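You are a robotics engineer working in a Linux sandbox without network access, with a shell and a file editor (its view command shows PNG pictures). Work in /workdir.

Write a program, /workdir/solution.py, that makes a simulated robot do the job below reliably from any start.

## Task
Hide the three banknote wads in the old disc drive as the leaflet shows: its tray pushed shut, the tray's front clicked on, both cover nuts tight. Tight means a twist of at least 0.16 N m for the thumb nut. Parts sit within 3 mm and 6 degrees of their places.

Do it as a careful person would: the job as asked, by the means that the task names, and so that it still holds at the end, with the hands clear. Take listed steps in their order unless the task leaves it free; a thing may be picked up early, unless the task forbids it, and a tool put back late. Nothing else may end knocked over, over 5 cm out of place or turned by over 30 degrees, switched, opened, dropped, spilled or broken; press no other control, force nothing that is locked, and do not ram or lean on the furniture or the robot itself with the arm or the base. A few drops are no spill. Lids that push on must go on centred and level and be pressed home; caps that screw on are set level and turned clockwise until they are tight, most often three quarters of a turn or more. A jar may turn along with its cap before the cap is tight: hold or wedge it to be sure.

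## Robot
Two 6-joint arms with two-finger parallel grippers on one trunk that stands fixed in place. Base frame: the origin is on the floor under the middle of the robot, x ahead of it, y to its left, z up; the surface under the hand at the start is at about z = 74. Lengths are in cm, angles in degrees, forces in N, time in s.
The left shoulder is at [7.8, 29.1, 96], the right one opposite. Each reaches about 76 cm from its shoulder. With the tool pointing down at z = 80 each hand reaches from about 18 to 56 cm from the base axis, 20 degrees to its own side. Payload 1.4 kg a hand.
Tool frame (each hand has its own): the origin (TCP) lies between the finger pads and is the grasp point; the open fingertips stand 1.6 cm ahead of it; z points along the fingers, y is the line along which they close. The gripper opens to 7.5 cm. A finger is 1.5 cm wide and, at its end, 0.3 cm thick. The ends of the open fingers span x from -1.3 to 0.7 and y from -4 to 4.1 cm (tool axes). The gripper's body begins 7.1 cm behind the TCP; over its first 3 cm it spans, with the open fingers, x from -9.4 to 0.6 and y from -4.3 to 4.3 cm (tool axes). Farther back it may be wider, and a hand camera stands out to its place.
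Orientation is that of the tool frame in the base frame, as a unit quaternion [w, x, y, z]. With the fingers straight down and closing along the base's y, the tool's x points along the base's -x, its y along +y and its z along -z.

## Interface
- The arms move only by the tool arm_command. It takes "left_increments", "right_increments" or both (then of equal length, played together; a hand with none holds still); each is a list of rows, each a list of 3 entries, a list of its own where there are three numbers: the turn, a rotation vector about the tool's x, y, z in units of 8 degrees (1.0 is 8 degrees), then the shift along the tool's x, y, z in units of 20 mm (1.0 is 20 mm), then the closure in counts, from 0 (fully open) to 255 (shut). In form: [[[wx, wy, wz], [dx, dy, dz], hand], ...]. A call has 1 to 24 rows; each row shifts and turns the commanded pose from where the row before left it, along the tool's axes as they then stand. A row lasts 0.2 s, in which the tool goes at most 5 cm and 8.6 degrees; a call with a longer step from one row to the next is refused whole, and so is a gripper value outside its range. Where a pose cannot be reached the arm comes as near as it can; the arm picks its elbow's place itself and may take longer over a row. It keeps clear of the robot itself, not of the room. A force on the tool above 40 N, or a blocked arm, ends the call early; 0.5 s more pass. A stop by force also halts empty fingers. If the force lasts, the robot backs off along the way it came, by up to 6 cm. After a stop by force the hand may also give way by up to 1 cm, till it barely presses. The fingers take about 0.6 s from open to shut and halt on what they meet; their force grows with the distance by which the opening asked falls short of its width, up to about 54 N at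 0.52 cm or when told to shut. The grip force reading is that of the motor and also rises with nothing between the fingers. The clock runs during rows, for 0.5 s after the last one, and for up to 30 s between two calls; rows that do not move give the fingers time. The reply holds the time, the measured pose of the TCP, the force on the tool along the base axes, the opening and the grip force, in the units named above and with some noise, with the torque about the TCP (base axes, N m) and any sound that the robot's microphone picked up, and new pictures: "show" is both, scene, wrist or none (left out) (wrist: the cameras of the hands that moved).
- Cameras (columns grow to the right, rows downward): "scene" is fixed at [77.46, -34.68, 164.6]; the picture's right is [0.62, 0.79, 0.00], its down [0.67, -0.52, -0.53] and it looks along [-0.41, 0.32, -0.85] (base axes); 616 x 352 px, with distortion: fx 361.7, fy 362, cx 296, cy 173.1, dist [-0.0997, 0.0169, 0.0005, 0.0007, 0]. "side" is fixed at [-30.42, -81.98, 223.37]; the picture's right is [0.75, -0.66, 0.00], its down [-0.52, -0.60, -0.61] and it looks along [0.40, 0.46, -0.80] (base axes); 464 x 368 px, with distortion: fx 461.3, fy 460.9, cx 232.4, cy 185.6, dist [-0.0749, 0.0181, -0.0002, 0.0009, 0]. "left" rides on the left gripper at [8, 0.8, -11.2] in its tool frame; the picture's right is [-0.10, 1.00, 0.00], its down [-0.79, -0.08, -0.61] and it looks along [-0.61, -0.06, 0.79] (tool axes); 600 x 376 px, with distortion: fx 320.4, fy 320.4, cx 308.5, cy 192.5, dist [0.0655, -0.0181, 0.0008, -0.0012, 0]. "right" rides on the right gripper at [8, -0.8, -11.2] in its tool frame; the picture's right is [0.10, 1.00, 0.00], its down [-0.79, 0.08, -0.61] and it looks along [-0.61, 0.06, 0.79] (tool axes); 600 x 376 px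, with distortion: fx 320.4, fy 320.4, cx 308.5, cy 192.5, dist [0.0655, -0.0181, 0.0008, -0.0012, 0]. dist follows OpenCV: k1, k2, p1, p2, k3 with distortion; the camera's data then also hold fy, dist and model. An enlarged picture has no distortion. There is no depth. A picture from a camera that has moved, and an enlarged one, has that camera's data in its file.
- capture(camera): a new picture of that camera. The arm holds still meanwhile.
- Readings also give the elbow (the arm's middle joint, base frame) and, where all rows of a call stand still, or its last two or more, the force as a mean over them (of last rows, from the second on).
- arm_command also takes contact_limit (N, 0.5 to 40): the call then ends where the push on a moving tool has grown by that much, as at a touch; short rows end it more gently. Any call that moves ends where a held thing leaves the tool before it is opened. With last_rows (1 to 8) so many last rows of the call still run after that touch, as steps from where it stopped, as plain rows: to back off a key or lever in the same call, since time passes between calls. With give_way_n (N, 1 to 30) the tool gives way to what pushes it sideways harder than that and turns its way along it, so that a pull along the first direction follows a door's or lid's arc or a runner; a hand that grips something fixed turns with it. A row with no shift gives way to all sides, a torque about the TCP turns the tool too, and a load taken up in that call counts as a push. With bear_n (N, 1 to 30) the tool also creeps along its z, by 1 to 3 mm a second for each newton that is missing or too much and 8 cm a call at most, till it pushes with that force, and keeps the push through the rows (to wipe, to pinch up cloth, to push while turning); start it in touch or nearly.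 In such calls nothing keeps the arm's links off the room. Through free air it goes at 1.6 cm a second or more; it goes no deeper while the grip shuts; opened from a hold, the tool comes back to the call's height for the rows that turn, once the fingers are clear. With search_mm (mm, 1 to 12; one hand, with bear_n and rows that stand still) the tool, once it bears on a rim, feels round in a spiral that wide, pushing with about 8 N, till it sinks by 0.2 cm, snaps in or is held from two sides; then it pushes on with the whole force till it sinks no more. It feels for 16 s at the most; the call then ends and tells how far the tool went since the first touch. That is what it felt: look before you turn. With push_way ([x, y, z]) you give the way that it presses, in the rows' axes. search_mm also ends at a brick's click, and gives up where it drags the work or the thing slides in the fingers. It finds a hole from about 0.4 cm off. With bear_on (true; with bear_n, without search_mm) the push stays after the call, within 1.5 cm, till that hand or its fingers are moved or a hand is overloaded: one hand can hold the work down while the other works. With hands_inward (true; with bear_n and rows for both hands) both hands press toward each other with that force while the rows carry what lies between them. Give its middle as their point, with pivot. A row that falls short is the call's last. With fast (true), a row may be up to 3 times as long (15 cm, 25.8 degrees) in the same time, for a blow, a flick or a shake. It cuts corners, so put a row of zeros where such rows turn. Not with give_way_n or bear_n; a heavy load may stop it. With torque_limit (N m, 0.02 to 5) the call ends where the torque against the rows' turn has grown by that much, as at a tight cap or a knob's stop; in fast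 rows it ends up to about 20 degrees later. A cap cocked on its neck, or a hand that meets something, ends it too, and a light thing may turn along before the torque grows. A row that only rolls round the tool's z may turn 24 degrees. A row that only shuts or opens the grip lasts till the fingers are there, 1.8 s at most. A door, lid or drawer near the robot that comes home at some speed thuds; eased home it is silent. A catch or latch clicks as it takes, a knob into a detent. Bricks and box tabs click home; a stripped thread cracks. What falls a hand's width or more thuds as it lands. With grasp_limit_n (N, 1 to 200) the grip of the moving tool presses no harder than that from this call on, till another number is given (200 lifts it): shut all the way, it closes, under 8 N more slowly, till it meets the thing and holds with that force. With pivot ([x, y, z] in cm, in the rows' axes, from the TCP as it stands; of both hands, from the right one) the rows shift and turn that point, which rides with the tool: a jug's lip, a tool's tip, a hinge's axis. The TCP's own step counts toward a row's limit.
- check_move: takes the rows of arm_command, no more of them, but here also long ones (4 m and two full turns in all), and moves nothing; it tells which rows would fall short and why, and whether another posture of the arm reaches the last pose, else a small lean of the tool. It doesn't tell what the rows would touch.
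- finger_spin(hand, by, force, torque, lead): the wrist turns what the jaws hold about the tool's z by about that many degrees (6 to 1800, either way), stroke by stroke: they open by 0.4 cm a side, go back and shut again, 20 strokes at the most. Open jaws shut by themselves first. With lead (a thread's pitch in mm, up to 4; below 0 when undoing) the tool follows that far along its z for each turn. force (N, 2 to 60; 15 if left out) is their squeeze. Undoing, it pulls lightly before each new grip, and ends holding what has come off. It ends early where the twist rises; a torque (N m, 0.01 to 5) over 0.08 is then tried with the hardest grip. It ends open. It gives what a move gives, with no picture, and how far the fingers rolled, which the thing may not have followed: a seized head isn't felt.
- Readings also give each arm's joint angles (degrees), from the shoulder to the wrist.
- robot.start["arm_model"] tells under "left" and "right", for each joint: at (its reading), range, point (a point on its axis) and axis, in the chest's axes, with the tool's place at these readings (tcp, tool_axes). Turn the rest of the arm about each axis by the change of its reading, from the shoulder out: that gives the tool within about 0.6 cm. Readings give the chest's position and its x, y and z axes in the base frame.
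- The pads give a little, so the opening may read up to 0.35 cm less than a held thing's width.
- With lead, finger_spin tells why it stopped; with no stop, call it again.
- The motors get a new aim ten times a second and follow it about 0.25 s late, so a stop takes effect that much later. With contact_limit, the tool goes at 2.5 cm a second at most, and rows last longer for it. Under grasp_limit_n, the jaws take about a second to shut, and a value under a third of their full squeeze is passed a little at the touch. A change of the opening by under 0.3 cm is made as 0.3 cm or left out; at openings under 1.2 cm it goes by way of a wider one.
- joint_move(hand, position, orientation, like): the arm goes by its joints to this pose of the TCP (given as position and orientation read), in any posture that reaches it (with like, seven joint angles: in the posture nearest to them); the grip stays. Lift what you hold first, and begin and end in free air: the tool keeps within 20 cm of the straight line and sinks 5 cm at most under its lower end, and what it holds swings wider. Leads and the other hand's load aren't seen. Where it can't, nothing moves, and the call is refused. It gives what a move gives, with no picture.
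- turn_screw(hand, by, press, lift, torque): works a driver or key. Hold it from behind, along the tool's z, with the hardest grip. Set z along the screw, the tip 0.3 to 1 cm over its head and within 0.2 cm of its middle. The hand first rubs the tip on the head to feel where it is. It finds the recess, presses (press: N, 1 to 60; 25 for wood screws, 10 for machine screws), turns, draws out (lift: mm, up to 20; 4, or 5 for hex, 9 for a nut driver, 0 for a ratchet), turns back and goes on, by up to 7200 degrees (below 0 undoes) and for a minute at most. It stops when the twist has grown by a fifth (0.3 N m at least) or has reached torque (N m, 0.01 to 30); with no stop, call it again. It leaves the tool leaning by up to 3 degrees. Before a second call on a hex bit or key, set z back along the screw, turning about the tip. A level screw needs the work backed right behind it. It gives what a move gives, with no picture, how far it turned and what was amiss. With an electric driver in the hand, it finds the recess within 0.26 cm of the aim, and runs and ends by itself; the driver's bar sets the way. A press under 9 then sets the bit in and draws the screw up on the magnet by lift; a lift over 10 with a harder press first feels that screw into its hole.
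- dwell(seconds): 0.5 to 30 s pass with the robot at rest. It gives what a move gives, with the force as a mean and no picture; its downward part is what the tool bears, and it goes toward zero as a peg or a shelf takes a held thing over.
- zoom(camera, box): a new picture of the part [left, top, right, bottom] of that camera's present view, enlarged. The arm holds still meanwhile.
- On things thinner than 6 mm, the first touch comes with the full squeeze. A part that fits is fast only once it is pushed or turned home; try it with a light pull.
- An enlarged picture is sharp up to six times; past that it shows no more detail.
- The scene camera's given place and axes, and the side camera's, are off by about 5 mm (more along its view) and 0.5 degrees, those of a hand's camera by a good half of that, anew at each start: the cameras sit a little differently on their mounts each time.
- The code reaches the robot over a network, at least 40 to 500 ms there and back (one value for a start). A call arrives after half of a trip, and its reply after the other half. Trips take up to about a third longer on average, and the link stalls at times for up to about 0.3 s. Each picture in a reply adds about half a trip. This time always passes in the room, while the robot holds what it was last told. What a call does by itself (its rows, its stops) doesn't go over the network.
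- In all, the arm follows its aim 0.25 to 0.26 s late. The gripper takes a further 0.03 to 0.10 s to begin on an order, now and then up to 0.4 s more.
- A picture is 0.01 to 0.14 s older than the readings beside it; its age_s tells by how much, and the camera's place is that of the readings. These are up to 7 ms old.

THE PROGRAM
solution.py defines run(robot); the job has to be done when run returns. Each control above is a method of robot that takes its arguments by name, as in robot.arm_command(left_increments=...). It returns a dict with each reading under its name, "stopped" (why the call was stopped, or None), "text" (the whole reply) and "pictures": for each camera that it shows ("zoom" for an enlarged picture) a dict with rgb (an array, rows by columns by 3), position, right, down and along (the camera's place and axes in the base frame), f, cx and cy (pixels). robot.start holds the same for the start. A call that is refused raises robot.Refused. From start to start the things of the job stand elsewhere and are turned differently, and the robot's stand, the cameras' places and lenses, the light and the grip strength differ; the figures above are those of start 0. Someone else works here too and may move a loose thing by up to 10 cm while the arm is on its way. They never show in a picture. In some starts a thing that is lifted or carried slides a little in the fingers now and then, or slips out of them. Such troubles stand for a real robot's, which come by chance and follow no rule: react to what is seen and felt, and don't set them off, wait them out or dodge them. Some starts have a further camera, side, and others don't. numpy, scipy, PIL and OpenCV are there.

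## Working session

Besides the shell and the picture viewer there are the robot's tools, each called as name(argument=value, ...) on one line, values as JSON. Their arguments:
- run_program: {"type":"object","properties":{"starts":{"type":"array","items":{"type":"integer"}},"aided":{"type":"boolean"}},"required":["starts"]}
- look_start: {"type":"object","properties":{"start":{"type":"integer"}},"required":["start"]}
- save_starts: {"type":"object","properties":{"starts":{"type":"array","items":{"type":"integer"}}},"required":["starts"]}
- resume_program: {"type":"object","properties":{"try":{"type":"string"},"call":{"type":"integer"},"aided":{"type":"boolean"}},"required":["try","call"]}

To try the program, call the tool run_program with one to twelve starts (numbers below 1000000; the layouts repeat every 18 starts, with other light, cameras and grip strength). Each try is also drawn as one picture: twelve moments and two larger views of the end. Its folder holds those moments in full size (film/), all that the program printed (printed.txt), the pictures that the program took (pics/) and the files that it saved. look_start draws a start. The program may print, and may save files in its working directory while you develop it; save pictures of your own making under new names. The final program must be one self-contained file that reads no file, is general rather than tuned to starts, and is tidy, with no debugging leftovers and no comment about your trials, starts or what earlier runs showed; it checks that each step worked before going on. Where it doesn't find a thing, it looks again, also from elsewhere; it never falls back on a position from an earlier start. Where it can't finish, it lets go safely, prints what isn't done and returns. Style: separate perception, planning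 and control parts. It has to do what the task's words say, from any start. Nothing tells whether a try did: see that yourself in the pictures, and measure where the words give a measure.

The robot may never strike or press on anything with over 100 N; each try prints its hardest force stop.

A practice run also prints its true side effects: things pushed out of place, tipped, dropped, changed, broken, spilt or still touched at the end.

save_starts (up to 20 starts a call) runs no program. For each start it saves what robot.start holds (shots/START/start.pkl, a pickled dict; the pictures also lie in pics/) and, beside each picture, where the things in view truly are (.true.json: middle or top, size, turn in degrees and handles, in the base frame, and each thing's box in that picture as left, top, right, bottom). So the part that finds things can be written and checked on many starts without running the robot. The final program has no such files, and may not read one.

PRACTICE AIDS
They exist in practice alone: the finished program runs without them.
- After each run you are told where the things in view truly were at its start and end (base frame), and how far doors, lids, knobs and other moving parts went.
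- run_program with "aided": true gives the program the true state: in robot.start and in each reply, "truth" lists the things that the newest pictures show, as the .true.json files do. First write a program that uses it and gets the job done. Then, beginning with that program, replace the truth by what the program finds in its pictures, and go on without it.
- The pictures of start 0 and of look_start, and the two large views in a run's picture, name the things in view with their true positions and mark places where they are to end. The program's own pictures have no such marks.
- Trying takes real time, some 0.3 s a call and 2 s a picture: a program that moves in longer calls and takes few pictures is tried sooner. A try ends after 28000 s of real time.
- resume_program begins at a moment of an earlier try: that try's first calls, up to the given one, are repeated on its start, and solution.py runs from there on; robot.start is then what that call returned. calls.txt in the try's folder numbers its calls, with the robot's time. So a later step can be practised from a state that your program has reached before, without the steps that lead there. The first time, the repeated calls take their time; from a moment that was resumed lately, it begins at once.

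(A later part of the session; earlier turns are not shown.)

```bash
cd /workdir && cat src/f_find.py
```

```text
class Part:
    """A loose part: what it looks like, how it is held and put in, and what is known of where it is.

    holds: frames in the part, each at the fingertips' lowest point with y along their closing, and the width there.
    approach: the offsets from the goal by which it is brought in. rests: the ways it can lie on a level surface.
    """

    def __init__(self, name, shape, goal, holds, squeeze, approach, rests=(np.eye(4),), symmetry=180):
        self.name, self.shape, self.goal, self.rests, self.symmetry = name, shape, goal, rests, symmetry
        self.holds, self.squeeze, self.approach = holds, squeeze, np.array(approach, float)
        self.radius = np.linalg.norm(shape.points[:, :2], axis=1).max()
        self.pose, self.doubt, self.grasp, self.tone = None, None, None, None
        self.seen, self.missed, self.inspected = False, False, False

    @property
    def holder(self):
        return self.grasp and self.grasp.arm

    def rest_at(self, place):
        """The way of lying that comes nearest to this pose."""
        return max(self.rests, key=lambda rest: rest[2, :3] @ place[2, :3])

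    def trade(self, other):
        """Swaps what is known of this part and of one that looks like it."""
        for name in ("pose", "doubt", "tone"):
            mine = getattr(self, name)
            setattr(self, name, getattr(other, name))
            setattr(other, name, mine)

    def body(self, slack=None):
        return Body(self.shape, self.pose, None if slack is None else self.doubt + slack, self.holder is not None)

    def lying_spread(self, place, shift, lift, tilt, yaw):
        """The covariance, along the part's axes, of a part that lies on a level surface."""
        A = adjoint(pose(R=place[:3, :3].T))
        return A @ spread((shift, shift, lift), (tilt, tilt, yaw if self.symmetry else 0.1)) @ A.T

    def held_spread(self, slide):
        """The covariance, along the part's axes, of a part that may have slid so far between the pads."""
        A = adjoint(inverse(self.pose) @ pose(PAD_MIDDLE))
        return A @ spread(np.array([1, 0.3, 1]) * slide, np.array([3, 12, 3]) * slide) @ A.T

    def goals(self, yaw=0.0):
        """The poses that count as its goal: any turn of a round part, else the one nearest to this yaw."""
        if not self.symmetry:
            return [self.goal @ flat_pose(0, 0, 0, angle) for angle in range(0, 360, 30)]
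        flip = self.shape is CARD and abs(wrap(yaw - yaw_of(self.goal))) > 90
        return [self.goal @ flat_pose(0, 0, 0, 180 * flip)]


class Scene:
    """The board, the drive with its tray, the loose parts and the stands that some of them lay on."""

    def __init__(self, parts):
        self.parts, self.tray_out, self.stands = parts, TRAY_TRAVEL, []

    def fixed(self):
        tray = pose((0, -self.tray_out, 0))
        return [Body(BOARD), Body(DRIVE), Body(TRAY, tray), Body(TRAY_BED, tray)]

    def lying(self, but=None):
        return [part for part in self.parts if part is not but and part.pose is not None and part.holder is None]

    def solids(self, but=None):
        return self.fixed() + [part.body() for part in self.lying(but)]

    def near(self, points, margin, but):
        """The solids that come within margin of the box round these points."""
        low, high = points.min(0) - margin, points.max(0) + margin
        outlines = ((body, body.corners()[:, :len(low)]) for body in self.solids(but) + self.stands)
        return [body for body, outline in outlines if (outline.min(0) < high).all() and (outline.max(0) > low).all()]

    def clearance(self, points, but=None):
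        """Least distance, up to 2 cm, from these points to the table, anything on it, the leaflet or the wall."""
        x, y, z = points.T
        room = min(z.min() + BOARD_THICKNESS, (BOARD_X[1] + 2.5 + 0.5 * z - x).min(), BOARD_Y[1] + 9 - y.max())
        return min(2.0, room, *(body.shape.distance(apply(inverse(body.pose), points)).min()
                                for body in self.near(points, 2, but)))

    def surface(self, places, but=None):
        """Height of what lies uppermost at each of these places (x, y)."""
        heights, eye = np.full(len(places), -BOARD_THICKNESS), np.r_[np.mean(places, axis=0), 2000]
        rays = unit(np.c_[places, np.zeros(len(places))] - eye)
        for body in self.near(places, 0.5, but):
            back = inverse(body.pose)
            depth = body.shape.cast(apply(back, eye), rays @ back[:3, :3].T)[0]
            heights = np.maximum(heights, eye[2] + depth * rays[:, 2])
        return heights


def locate_board(picture, scene):
    """The world's pose in the robot's base frame, from the fixed camera, and how well it matches."""
    camera, height = camera_pose(picture), TABLE_TOP + BOARD_THICKNESS
    view = View(picture, inverse(pose((47, 0, height))) @ camera)
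    A = adjoint(inverse(view.carrier))
    doubt = A @ spread((25, 25, 0.1), (0.05, 0.05, 15)) @ A.T + spread(0.6, 0.5)
    match = register(view, scene.solids(), doubt, 24, steps(15, 3), heights=(0,), tries=5)
    world, eye = camera @ inverse(view.carrier), camera[:3, 3]
    middle = eye + (world[:3, 3] - eye) * (height - eye[2]) / (world[2, 3] - eye[2])
    return flat_pose(*middle, yaw_of(world)), match


def tone(view, body, others):
    """A body's colour, as logarithms of red and blue over green less those of the board, or None if unseen."""
    pixels = view.pixels(apply(view.to_camera(body), body.shape.corners))
    pixels = grid(*np.linspace(pixels.min(0), pixels.max(0), 36).T)
    rays = unit(np.c_[(pixels - view.centre) / view.focal, np.ones(len(pixels))])
    own = view.shows(pixels) & (view.cast([body], rays)[0] < view.cast(others, rays)[0])
    places = grid(np.arange(*BOARD_X, 1.3)[1:-1], np.arange(*BOARD_Y, 1.3)[1:-1], [0])
    board, bare = view.colours(Body(BOARD), places, [*others, body])
    if own.sum() < 30 or bare.sum() < 20:
        return None
    colour = np.log((np.median(view.sample(pixels[None])[0][own], axis=0) + 1) / (np.median(board[bare], axis=0) + 1))
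    return colour[[0, 2]] - colour[1]


def yellowness(colour):
    return colour[0] + 0.4 * colour[1]


def looks_like(part, colour):
    """Tells the black front from a shadow on the blue board, and a wad from one of the other colour."""
    if colour is None:
        return False
    if part.shape is FRONT:
        return colour[0] - colour[1] > 0.2
    if part.shape in (THICK_WAD, SLIM_WAD):
        return colour[1] < -0.25 and (part.tone is None or abs(yellowness(colour) - yellowness(part.tone)) < 0.12)
    return True


def numerals_side(view, body):
    """Above zero if a wad's dark numerals lie on its -x side, as in the leaflet."""
    (near, near_seen), (far, far_seen) = (
        view.colours(body, grid(side * np.arange(1.3, 2.3, 0.1), steps(1.9, 0.1), body.shape.high[-1:, 2]), [body])
        for side in SIDES)
    seen = near_seen & far_seen
    return np.log(far[seen, 0].mean() / near[seen, 0].mean()) if seen.sum() > 100 else 0.0


def candidates(view, part, scene, centre, reach, highest):
    """Likely places of a part within reach of centre, from a coarse scan of the view."""
    found, tile = [], 14.0
    for middle in centre + grid(*(steps(max(0.0, r - tile / 2), tile) for r in np.broadcast_to(reach, 2))):
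        local = apply(inverse(view.camera), np.c_[middle + grid(steps(5, 2.5), steps(5, 2.5)), np.zeros(25)])
        shown = (local[:, 2] > 3) & view.shows(view.pixels(local))
        if shown.sum() < 2:
            continue
        seen_at, distance = apply(view.camera, local[shown]).mean(0), np.linalg.norm(local[shown], axis=1).mean()
        small = view.reduced(int(np.ceil(min(part.radius, 6) * view.focal[0] / distance / 45)))
        step = 2.5 * distance / small.focal[0]
        places = middle + grid(steps(tile / 2, step), steps(tile / 2, step))
        places = np.c_[places, scene.surface(places, part)]
        places = places[places[:, 2] < highest]
        yaws = np.arange(0, min(180, part.symmetry + 1), 9 if part.radius < 6 else 6)
        for yaw, rest in itertools.product(yaws, part.rests[:2]) if len(places) else ():
            body = Body(part.shape, flat_pose(*seen_at, yaw) @ rest)
            edges = body.edges(small, [body, Body(GROUND)]).thinned(50)
            scores = small.scan([edges], (places - seen_at) @ view.camera[:3, :3])
            found += [(scores[k], flat_pose(*places[k], yaw), rest) for k in peaks(scores, places, 2, part.radius)]
    if not found:
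        return []
    apart = np.array([np.r_[place[:2, 3], part.radius / 2 * np.cos(np.radians(2 * yaw_of(place) + (0, 90)))]
                      for _, place, _ in found])
    return [found[k][1:] for k in peaks([score for score, *_ in found], apart, 6, 0.5 * part.radius)]


def fit_part(view, part, scene, place, tilt=0.2):
    """Fits a part that lies near this pose, with the camera held fixed."""
    on_stand = part.rests[0][2, 3] > -part.shape.corners[:, 2].min()
    body = Body(part.shape, place, part.lying_spread(place, 1.0, 0.03 + 0.2 * on_stand + tilt / 12, tilt, 8))
    track(view, [body], spread(1e-3, 1e-3), (7, 5, 3, 2, 1.5), scene.solids(part))
    return body


def fit_any_way_up(view, part, scene, place):
    """The best fit of a part at this place in each of the ways it can lie."""
    asides = (-0.5, 0, 0.5) if len(part.rests) > 1 else (0,)
    return [max((fit_part(view, part, scene, place @ flat_pose(aside, 0, 0, yaw) @ rest) for aside in asides),
                key=lambda body: body.evidence) for rest in part.rests for yaw in (0, 180)]


def search(view, part, scene, centre, reach, highest=0.1):
    """The best fit of a part within reach of centre, on a surface no higher than highest, or None."""
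    def plausible(body):
        if view.share_shown(body) < (0.45 if part.radius > 8 else 0.8):
            return False
        return (looks_like(part, tone(view, body, scene.solids(part)))
                and scene.clearance(apply(body.pose, np.vstack([part.shape.points, inside])), part) > -0.45)

    inside, fits = (part.shape.corners + part.shape.corners.mean(0) * 9) / 10, []
    for place, rest in candidates(view, part, scene, centre, reach, highest):
        level = fit_part(view, part, scene, place @ rest)
        leaning = fit_part(view, part, scene, place @ rest, tilt=12) if highest > 1 else level
        fits.append((leaning if leaning.match > level.match + 0.06 else level, place[2, 3]))
    for body, floor in sorted(fits, key=lambda fit: -fit[0].evidence):
        if body.match < 0.4 or not plausible(body):
            continue
        if part.symmetry > 180:
            place = flat_pose(*body.pose[:2, 3], floor, yaw_of(body.pose))
            body = max([body, *fit_any_way_up(view, part, scene, place)], key=lambda fit: fit.evidence)
        if part.shape in (THICK_WAD, SLIM_WAD) and numerals_side(view, body) < 0:
            body = fit_part(view, part, scene, body.pose @ flat_pose(0, 0, 0, 180))
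        if body.match > 0.6:
            return body
    return None


class Eye:
    """A hand's camera. Each look tells where the hand and the parts in view truly are."""

    BOARD_SLACK = spread((0.1, 0.1, 0.02), (0.05, 0.05, 0.4))

    def __init__(self, arm, scene, picture):
        self.arm, self.scene = arm, scene
        self.mount = find_mount(picture, inverse(arm.read_pose) @ camera_pose(picture), arm.opening)[0]
        self.view, self.match = None, 0.0

    def look(self, picture):
        """Takes in a picture. Returns False if it shows the scene otherwise than expected."""
        arm = self.arm
        expected, doubt = arm.filter.expect(arm.joints, arm.lean)
        self.view = view = View(picture, expected, self.mount)
        view.hide_gripper(arm.opening)
        fixed = self.scene.fixed()
        fixed[0].spread = self.BOARD_SLACK
        parts = {part: part.body(part.held_spread(0.03) if part.holder else part.lying_spread(part.pose, 0.05, 0.02, 0.1, 0.4))
                 for part in self.scene.parts if part.pose is not None and part.holder in (None, arm) and not part.missed}
        for part, body in parts.items():
            if body.held:
                self._find_in_hand(part, body, fixed)
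        bodies = fixed + [body for body in parts.values() if view.share_shown(body) > 0]
        self.match = self._place_camera(bodies, doubt)
        if self.match >= 0.4:
            arm.filter.learn(view.carrier, view.doubt)
        else:
            view.carrier = expected
        for part, body in parts.items():
            if self.match >= 0.4 or body.held:
                self._note(part, body)
        return self.match >= 0.4 or sum(body.seen for body in bodies if not body.held) < 50

    def _find_in_hand(self, part, body, fixed):
        """Looks further afield for a held part that is not where it was."""
        def fit(place, slide):
            trial = Body(part.shape, place, part.doubt + part.held_spread(slide), held=True)
            track(self.view, [trial], spread(1e-3, 1e-3), (7, 5, 3, 2, 1.5), fixed)
            return trial

        best = fit(part.pose, 0.15)
        body.match, body.seen = best.match, best.seen
        if best.match < 0.65:
            about = pose(PAD_MIDDLE)
            slides = [about @ pose((x, 0, z), turn(y=angle)) @ inverse(about)
                      for x, z, angle in grid((-0.5, 0, 0.5), (0, 0.5), (-12, 0, 12))]
            other = max((fit(slide @ part.pose, 0.4) for slide in slides), key=lambda trial: trial.match)
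            best = other if other.match > best.match + 0.12 else best
        if best.match > 0.4 and np.abs(best.corners() - body.corners()).max() > 0.12:
            body.pose, body.spread = best.pose, part.doubt + part.held_spread(0.3)

    def _place_camera(self, bodies, doubt):
        view, resting = self.view, [body for body in bodies if not body.held]
        sigma = np.sqrt(np.diag(doubt))
        reach = 2.5 * (sigma[:3].max() + np.radians(sigma[3:].max()) * max(0.0, view.carrier[2, 3]))
        expected, places = view.carrier, [body.pose for body in bodies]
        if reach < 0.6:
            track(view, bodies, doubt)
            if overall_match(resting) > 0.55:
                return overall_match(resting)
            view.carrier = expected
            for body, place in zip(bodies, places):
                body.pose = place
        wide = reach > 2.5
        register(view, bodies, doubt, np.clip(reach, 1.2, 7), steps(2.5 * sigma[3:].max() - 2, 3) if wide else (0,),
                 heights=(-2, 0, 2) if wide else (-0.5, 0.5), coarse=2 if wide else 1, tries=5 if wide else 3)
        return overall_match(resting)

    def _note(self, part, body):
        part.seen = body.match > 0.45 and body.seen > 1.5 * part.radius
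        if part.seen:
            part.pose, part.doubt = body.pose, body.doubt


def find(views, part, scene, centre, reach, highest=0.1):
    """Searches these views for a part and notes its best fit. Returns whether there is one."""
    fits = [(search(view, part, scene, np.array(centre, float), reach, highest), view) for view in views]
    fits = [(body, view) for body, view in fits if body is not None]
    if fits:
        body, view = max(fits, key=lambda fit: fit[0].evidence)
        part.pose, part.doubt = body.pose, body.doubt + part.lying_spread(body.pose, 0.25, 0.05, 0.2, 1.5)
        part.seen, part.missed, part.inspected = True, False, False
        part.tone = tone(view, body, scene.solids(part)) if part.tone is None else part.tone
    return bool(fits)


def find_tray(view, scene):
    """How far the tray stands out of the drive, and how well it matches there."""
    board, drive, tray, bed = scene.fixed()
    shifts = np.outer(scene.tray_out - np.arange(0, TRAY_TRAVEL + 0.1, 0.1), (0, 1, 0))
    scores = view.scan([body.edges(view, [board, drive, tray, bed]) for body in (tray, bed)], shifts @ view.camera[:3, :3])
    tray.pose = bed.pose = shifted(tray.pose, shifts[scores.argmax()])
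    tray.spread = bed.spread = spread((0.03, 0.5, 0.03), 0.1)
    match = track(view, [tray, bed], spread(1e-3, 1e-3), others=[board, drive])
    return -np.average([tray.pose[1, 3], bed.pose[1, 3]], weights=[1 / tray.doubt[1, 1], 1 / bed.doubt[1, 1]]), match
```

```bash
cd /workdir && cat src/g_plan.py src/h_arm.py
```

```text
# ======================================================================================================================
# Planning
# ======================================================================================================================

COMFORT = np.array([10, 10, 35, 8, 10, 12])
PITCHES = np.arange(-10, 51, 5)
FIRST_TURN, TOPPLE = -50, 64


def make_parts():
    """The loose parts in the leaflet's order."""
    def holds(height, widths, step=90):
        return [(flat_pose(0, 0, height, yaw), widths[yaw // 90 % len(widths)]) for yaw in range(0, 360, step)]

    on_stand = (pose((0, 0, 0.6)),)
    return [*(Part("thick wad", THICK_WAD, pose((0, y, 0.26)), holds(0.2, (5.08, 6.48)), 15, [(0, 0, 2.2), (0, 0, 0.85)])
              for y in POCKETS),
            Part("circuit card", CARD, pose((0, -0.6, 1.5)), holds(0.35, (2.8,), 30), 25,
                 [(0, 0.3, 2.8), (0, 0.25, 1.0), (0, 0, 0.95)], on_stand),
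            Part("slim wad", SLIM_WAD, pose((0, TRAY_MIDDLE, 3.05)), holds(0.12, (5.08, 6.48)), 15,
                 [(0, 0, 2.0), (0, 0, 0.6)], on_stand),
            Part("tray front", FRONT, flat_pose(0, -10.66, 3.44, -90), holds(0.0, (1.2,))[1::2], 25,
                 [(0, -0.4, 2.6), (0, -0.25, 1.15), (0, 0, 1.1)], (UPRIGHT, FACE_UP, FACE_DOWN, UPSIDE_DOWN), 360),
            Part("cover", COVER, pose((0, 0.12, 3.0)), holds(1.6, (1.82,))[1::2], 40, [(0, 0, 3.0), (0, 0, 1.5)], symmetry=360),
            *(Part("thumb nut", NUT, pose((x, y, 4.4)), holds(0.45, (2.3,), 30), 20, [(0, 0, 2.2), (0, 0, 1.0)], symmetry=0)
              for x, y in STUDS)]


def pitched(pitch):
    """The tool leaning by pitch toward +x, with the pads' middle over the origin and its lowest point at height 0."""
    R = turn(y=-pitch) @ DOWN
    lowest = (finger_points(0, 1, FINGER_SECTIONS[:1, 0]) @ R.T)[:, 2].min()
    return pose((-(R @ PAD_MIDDLE)[0], 0, -lowest), R)


def strain(arm, tools):
    """A cost for each tool pose that grows toward the arm's limits and toward the other arm."""
    shape, tools = np.shape(tools)[:-2], np.reshape(tools, (-1, 4, 4))
    room = arm.kinematics.room(arm.filter.joints(tools))
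    cost = (np.maximum(0, 1 - room / COMFORT) ** 2).sum(-1) * 4 + np.where(room.min(-1) < 2, np.inf, 0)
    across = -np.sign(arm.kinematics.points[0, 1]) * apply(inverse(arm.filter.base), tools[:, :3, 3])[:, 1]
    return (cost + (np.maximum(0, across - 8) / 6) ** 2).reshape(shape)


class Grasp:
    """A way for one arm to hold a part: the tool's pose in the part and the width between the pads."""

    def __init__(self, arm, frame, width, pitch):
        self.arm, self.frame, self.width, self.pitch = arm, frame, width, pitch
        self.tool = frame @ pitched(pitch)
        self.wide, self.loose = min(WIDEST, width + 1.5), min(WIDEST, width + 0.8)

    def is_free(self, scene, part, place, opening):
        """Whether the gripper has room with the part at this place; its tips may come near the floor."""
        points = apply(place @ self.tool, gripper_points(opening))
        low = points[:, 2] < points[:, 2].min() + 0.7
        return scene.clearance(points[low], part) > -0.05 and scene.clearance(points[~low], part) > 0.25


class Planner:
    """Chooses grasps, resting places, viewpoints and routes."""

    def __init__(self, arms, scene):
        self.arms, self.scene = arms, scene

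    def grasps(self, holds):
        return [Grasp(arm, frame, width, pitch) for arm in self.arms for frame, width in holds for pitch in PITCHES]

    def costs(self, grasps, places):
        """What each grasp costs with the part at each of these places."""
        costs = np.array([(grasp.pitch / 28) ** 2 + (grasp.width > 6) * 0.3 for grasp in grasps]) * np.ones((len(places), 1))
        for arm in self.arms:
            own = [k for k, grasp in enumerate(grasps) if grasp.arm is arm]
            tools = np.array(places)[:, None] @ np.array([grasps[k].tool for k in own]).reshape(-1, 4, 4)
            costs[:, own] += strain(arm, tools) + np.where(np.isinf(strain(arm, raised(tools, 6))), np.inf, 0)
        return costs

    def leg(self, part, grasps, start, ends, lift=0.0, twist=0.0):
        """The cheapest way to carry a part from start to one of ends in one grasp: cost, grasp and end.

        The fingers let go lift above the end, after a twist about the vertical. A held part needs no start.
        """
        stations = [ends, np.array(ends) @ flat_pose(0, 0, 0, twist)] + [[start]] * (start is not None)
        costs = sum(self.costs(grasps, places) for places in stations) / 2
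        for end, k in zip(*np.unravel_index(np.argsort(costs, axis=None), costs.shape)):
            grasp = grasps[k]
            if np.isinf(costs[end, k]):
                break
            if ((start is None or grasp.is_free(self.scene, part, start, grasp.wide))
                    and grasp.is_free(self.scene, part, raised(ends[end], lift), grasp.loose)):
                return costs[end, k], grasp, ends[end]
        return np.inf, None, None

    def bare_places(self, part, yaws, margin=2.0):
        """Places on the board where the part could lie with room round it."""
        cells = grid(np.arange(-30.0, 30), np.arange(-55.0, 55))
        bare = (abs(self.scene.surface(cells, part)) < 0.05).reshape(60, 110)
        half = abs(part.shape.corners).max(0)
        footprint = grid(*(np.linspace(-r, r, int(2 * r) + 2) for r in half[:2] + margin), [0])
        places = []
        for x, y, yaw in grid(np.arange(-15.0, 9, 2), np.arange(-39.0, 34, 2), yaws):
            row, column = np.round(apply(flat_pose(x + 30, y + 55, 0, yaw), footprint)[:, :2]).astype(int).T
            if bare[row.clip(0, 59), column.clip(0, 109)].all():
                places.append(flat_pose(x, y, 0, yaw))
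        return places

    def transfer(self, part):
        """The next carry toward a part's goal: a grasp, and the goal or a place on the board to change the grasp."""
        grasps, goals = self.grasps(part.holds), part.goals(yaw_of(part.pose))
        ending = self.ending(part)
        cost, grasp, place = self.leg(part, grasps, part.pose, goals, *ending)
        if cost > 3:
            rest = pose((0, 0, -part.shape.corners[:, 2].min()))
            stops = [stop @ rest for stop in self.bare_places(part, range(0, 360, 30) if part.symmetry else (0,))]
            there = self.costs(grasps, stops) / 2 if stops else np.zeros((0, len(grasps)))
            totals = 2 + ((there + self.costs(grasps, [part.pose]) / 2).min(1)
                          + (there + self.costs(grasps, goals).min(0)).min(1))
            for k in np.argsort(totals)[:8]:
                if totals[k] < cost:
                    first, second = self.leg(part, grasps, part.pose, [stops[k]]), self.leg(part, grasps, stops[k], goals, *ending)
                    if first[1] is not None and second[0] + 1 < cost:
                        return first[1], stops[k], False
        return grasp, place, True

    def goal_in_hand(self, part):
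        """The goal that a held part can be taken to in its present grasp, or None."""
        if tilt_of(part.grasp.frame) > 45:
            return None
        goals = part.goals(yaw_of(part.holder.tool @ part.pose))
        return self.leg(part, [part.grasp], None, goals, *self.ending(part))[2]

    def place_aside(self, part):
        """A place on the board where a held part can be laid down."""
        rest = pose(R=part.rest_at(inverse(part.grasp.frame))[:3, :3])
        rest = raised(rest, -apply(rest, part.shape.corners)[:, 2].min())
        places = [place @ rest for place in self.bare_places(part, range(0, 360, 30))]
        return self.leg(part, [part.grasp], None, places)[2] if places else None

    @staticmethod
    def ending(part):
        return 0.4 * (part.shape is FRONT), FIRST_TURN * (part.shape is NUT)

    def poke(self, places, headings):
        """The best way to touch these places, one after the other, with shut fingers."""
        grasps = self.grasps([(flat_pose(0, 0, 0, heading), 0.0) for heading in headings])
        return grasps[self.costs(grasps, places).sum(0).argmin()]

    def roll(self, front):
        """A grasp on the lying front, and a leaning place from which it falls a quarter turn nearer to upright."""
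        rest = front.rest_at(front.pose)
        width, _, height = np.ptp(apply(rest, FRONT.corners), axis=0)
        holds = [(inverse(rest) @ flat_pose(0, y, height - 0.42, yaw), width) for y in (-5.3, 5.3) for yaw in (90, 270)]
        leaning = pose(R=turn(y=-TOPPLE if rest is FACE_DOWN else TOPPLE)) @ pose(R=rest[:3, :3])
        leaning = raised(leaning, -apply(leaning, FRONT.corners)[:, 2].min())
        ends = [place @ leaning for place in self.bare_places(front, range(0, 360, 20), 1.8)]
        grasps = [grasp for grasp in self.grasps(holds) if 0 <= grasp.pitch <= 25]
        return self.leg(front, grasps, front.pose, ends, 0.35)[1:] if ends else (None, None)

    def stroke(self, nut):
        """A grasp on a nut that stands on its stud, and how far it can turn the nut clockwise in one go."""
        grasps, headings = self.grasps(nut.holds[:1]), np.arange(180, -181, -10)
        costs = self.costs(grasps, [nut.goal @ flat_pose(0, 0, 0, heading) for heading in headings])
        _, first, count, k = min((costs[first:first + count + 1, k].max() + 20 / count, first, count, k)
                                 for first in range(len(headings) - 3) for k in range(len(grasps))
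                                 for count in range(3, min(16, len(headings) - first)))
        return grasps[k], headings[first], 10 * count

    def viewpoint(self, points, eye, arms=None):
        """An arm and a tool pose with its camera at eye, from which these points are seen clear of the fingers."""
        angles = grid(np.arange(-165, 180, 15), np.arange(-20, 51, 7), (-24, -12, 0, 12, 24))
        tools = np.array([pose(eye, turn(z=yaw) @ turn(y=-pitch) @ turn(x=roll) @ DOWN) @ pose(-CAMERA_PLACE)
                          for yaw, pitch, roll in angles])
        x, y, z = np.moveaxis((np.array(points) - eye) @ tools[:, :3, :3], -1, 0)
        ahead, aside = np.degrees(np.arctan2(-x, z)), np.degrees(np.arctan2(y, np.hypot(x, z)))
        hidden = (np.maximum(0, abs(ahead - 21) - 9) / 3) ** 2 + (np.maximum(0, abs(aside) - 28) / 4) ** 2
        costs = hidden.mean(1) + ((angles[:, 1:] / 35) ** 2).sum(1)
        options = [(cost, arm, tool) for arm in arms or self.arms for cost, tool in zip(costs + strain(arm, tools), tools)]
        for cost, arm, tool in sorted(options, key=lambda option: option[0]):
            if cost < 15 and self.scene.clearance(apply(tool, gripper_points(WIDEST))) > 1.5:
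                return arm, tool
        return None, None

    def route(self, arm, target, load=None):
        """Tool poses to target that keep the gripper and its load above all that stands between."""
        points = gripper_points(arm.opening)
        if load is not None:
            points = np.vstack([points, load.body().corners()])
        start = arm.tool
        sweep = np.vstack([apply(tool, points)[:, :2] for tool in (start, target)])
        height = max(body.corners()[:, 2].max() for body in self.scene.near(sweep, 4, load) + [Body(BOARD)]) + 1.5

        def clear(tool):
            return raised(tool, max(0.0, height - apply(tool, points)[:, 2].min()))

        first, last = arm.filter.joints(np.array([clear(start), clear(target)]))
        across = np.linspace(first, last, int(abs(last - first).max() / 4) + 2)[1:]
        return line(start, clear(start)) + [clear(arm.filter.tool(joints)) for joints in across] + line(clear(target), target)

# ======================================================================================================================
# Control
# ======================================================================================================================

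class Mishap(Exception):
    """Something went otherwise than planned; the step is taken up again from what is then seen."""


class Arm:
    """Moves one arm along joint paths and knows where its tool truly is.

    Each joint's aim leads by the joint's friction, and by a bias that is learnt in free air and takes up a load.
    """

    PLAY = np.array([0.36, 0.85, 0.6, 0.37, 0.42, 0.38])
    ONSET = np.array([0.18, 0.05, 0.19, 0.22, 0.13, 0.15])
    EFFORT = np.array([0.24, 0.1, 0.24, 0.09, 0.07, 0.03])
    WEIGHTS = np.array([1, 1, 0.6, 0.14, 0.14, 0.2])
    STIFFNESS = np.radians([80, 80, 80, 40, 10, 10])

    def __init__(self, robot, name, world):
        start = robot.start
        chest = pose(start["chest position"], np.transpose(start["chest axes"]))
        self.robot, self.name = robot, name
        self.kinematics = Kinematics(start["arm_model"][name], chest)
        self.filter = PoseFilter(self.kinematics, inverse(world))
        self._read(start)
        self.aim, self.bias, self.closure = self.joints, np.zeros(6), 0

    def _read(self, reply):
        w, *vector = reply[self.name + "_orientation"]
        self.read_pose = pose(reply[self.name + "_position"], Rotation.from_quat([*vector, w]).as_matrix())
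        self.joints = self.kinematics.solve(self.read_pose)
        self.opening, self.reply = reply[self.name + "_opening"], reply

    @property
    def lean(self):
        return np.clip((self.aim - self.bias - self.joints) / self.PLAY, -1, 1)

    @property
    def tool(self):
        return self.filter.tool(self.joints, self.lean)

    def jacobian(self, point=(0, 0, 0)):
        """The motion of a point of the tool, along the world's axes, for one degree of each joint."""
        return adjoint(pose(R=self.tool[:3, :3]) @ pose(-np.array(point))) @ self.kinematics.jacobian(self.joints)

    def send(self, aims, pace=1.0, **options):
        """Commands these joint aims one after the other."""
        poses = [self.kinematics.forward(self.aim)]
        for aim in aims:
            twist = twist_between(poses[-1], self.kinematics.forward(aim))
            count = int(max(np.linalg.norm(twist[:3]) / 3.5, np.linalg.norm(twist[3:]) / 7) / pace) + 1
            poses += list(self.kinematics.forward(np.linspace(self.aim, aim, count + 1)[1:]))
            self.aim = aim
        twists = [twist_between(a, b) for a, b in zip(poses, poses[1:])]
        rows = [[list(twist[3:] / 8), list(twist[:3] / 2), self.closure] for twist in twists]
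        for first in range(0, len(rows), 24):
            self._read(self.robot.arm_command(**{self.name + "_increments": rows[first:first + 24]}, **options))
            if self.reply["stopped"]:
                self.aim, self.bias = self.joints, np.zeros(6)
                raise Mishap(self.reply["stopped"])

    def lead(self, step):
        """How far ahead of a joint its aim must lie for it to make this step."""
        return self.bias + self.PLAY * np.tanh(step / self.ONSET)

    def _adapt(self, wanted):
        self.bias = self.bias + 0.25 * np.clip(wanted - self.joints, -1, 1)

    def follow(self, tools, pace=1.0, free=True):
        """Goes through these tool poses; free tells that nothing is touched at their end."""
        postures = self.filter.joints(np.array(tools))
        aims, drift = [], 0.0
        for step, posture in zip(np.diff(np.vstack([self.joints, postures]), axis=0), postures):
            drift = 0.5 * drift + step
            aims.append(posture + self.lead(drift))
        self.send(aims, pace)
        if free:
            self._adapt(postures[-1])

    def glide(self, target, pace=1.0):
        self.follow(line(self.tool, target, 1.5 * pace), pace)

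    def nudge(self, offset, wrench=np.zeros(6)):
        """A small move along the world's axes with a force (N) and a torque (N m). Returns the posture meant."""
        J = self.jacobian()
        weighted = J * self.WEIGHTS[:, None]
        effort = self.EFFORT * np.exp(-np.linalg.norm(offset * self.WEIGHTS) / 0.4)
        step = np.linalg.solve(weighted.T @ weighted + np.diag(effort ** 2 + 1e-6), weighted.T @ (offset * self.WEIGHTS))
        torques = self.jacobian(PAD_MIDDLE).T @ np.r_[np.degrees(wrench[:3]) / 100, wrench[3:]]
        wanted = self.joints + step
        self.send([wanted + self.lead(step) + torques / self.STIFFNESS])
        return wanted

    @staticmethod
    def aside(offset, radius):
        """How far an offset moves the rim of a thing with this radius sideways."""
        return np.hypot(np.hypot(*offset[:2]), radius * np.radians(offset[5]))

    def settle(self, target, within=0.06, radius=3.0, tries=10):
        """Brings the tool to a nearby pose. Returns whether it got there."""
        for _ in range(tries):
            offset = offset_between(self.tool, target)
            upright = abs(offset[2]) + radius * np.radians(np.hypot(*offset[3:5]))
            if self.aside(offset, radius) < within and upright < 2.2 * within:
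                return True
            if np.linalg.norm(offset[:2]) > 2.5:
                raise Mishap("the hand is not where it should be")
            self._adapt(self.nudge(offset))
        return False

    def lower(self, target, radius, within=0.08):
        """Sinks toward target in short steps, each only while over it, till it is there or blocked.

        Returns the height that is left.
        """
        stalls, side_push = 0, np.zeros(6)
        for _ in range(24):
            offset = offset_between(self.tool, target)
            if offset[2] > -0.03 or stalls >= 5:
                break
            over = self.aside(offset, radius) < within
            if stalls:
                side_push[:2] = np.clip(0.7 * side_push[:2] + 6 * offset[:2], -3, 3)
            offset[2] = max(offset[2] - 0.05, -0.3 if over or stalls else -0.02)
            height = self.tool[2, 3]
            self.nudge(offset, side_push * (stalls > 0))
            if self.tool[2, 3] < height - 0.08:
                stalls = 0
            elif offset[2] < -0.05:
                stalls += 1
        return self.tool[2, 3] - target[2, 3]

    def push(self, target, way, most, stride=0.5):
        """Pushes toward target along a way, harder while nothing yields, up to most newtons.

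        Returns the distance that is left.
        """
        force, way = 0.0, np.array(way, float)
        for _ in range(80):
            offset = offset_between(self.tool, target)
            left = offset[:3] @ way
            if left < 0.03 or force > most:
                break
            step = min(left, stride)
            offset[:3] -= way * (left - step)
            self.nudge(offset, np.r_[way * force, 0, 0, 0])
            gone = left - offset_between(self.tool, target)[:3] @ way
            force = max(0.0, force + (1.0 + 0.12 * force) * np.clip(1 - gone / step, -1, 1))
        return left

    @property
    def twist(self):
        """The torque on the tool about the vertical."""
        return self.reply[self.name + "_wrist_torque"][2]

    def relax(self):
        self.send([self.joints + self.bias])

    def open(self, opening):
        self.closure = int(np.clip(round(255 * (1 - opening / WIDEST)), 0, 255))
        self.send([self.aim])

    def shut(self, squeeze):
        self.closure = 255
        self.send([self.aim], grasp_limit_n=squeeze)

    def picture(self):
        return self.robot.capture(camera=self.name)["pictures"][self.name]
```

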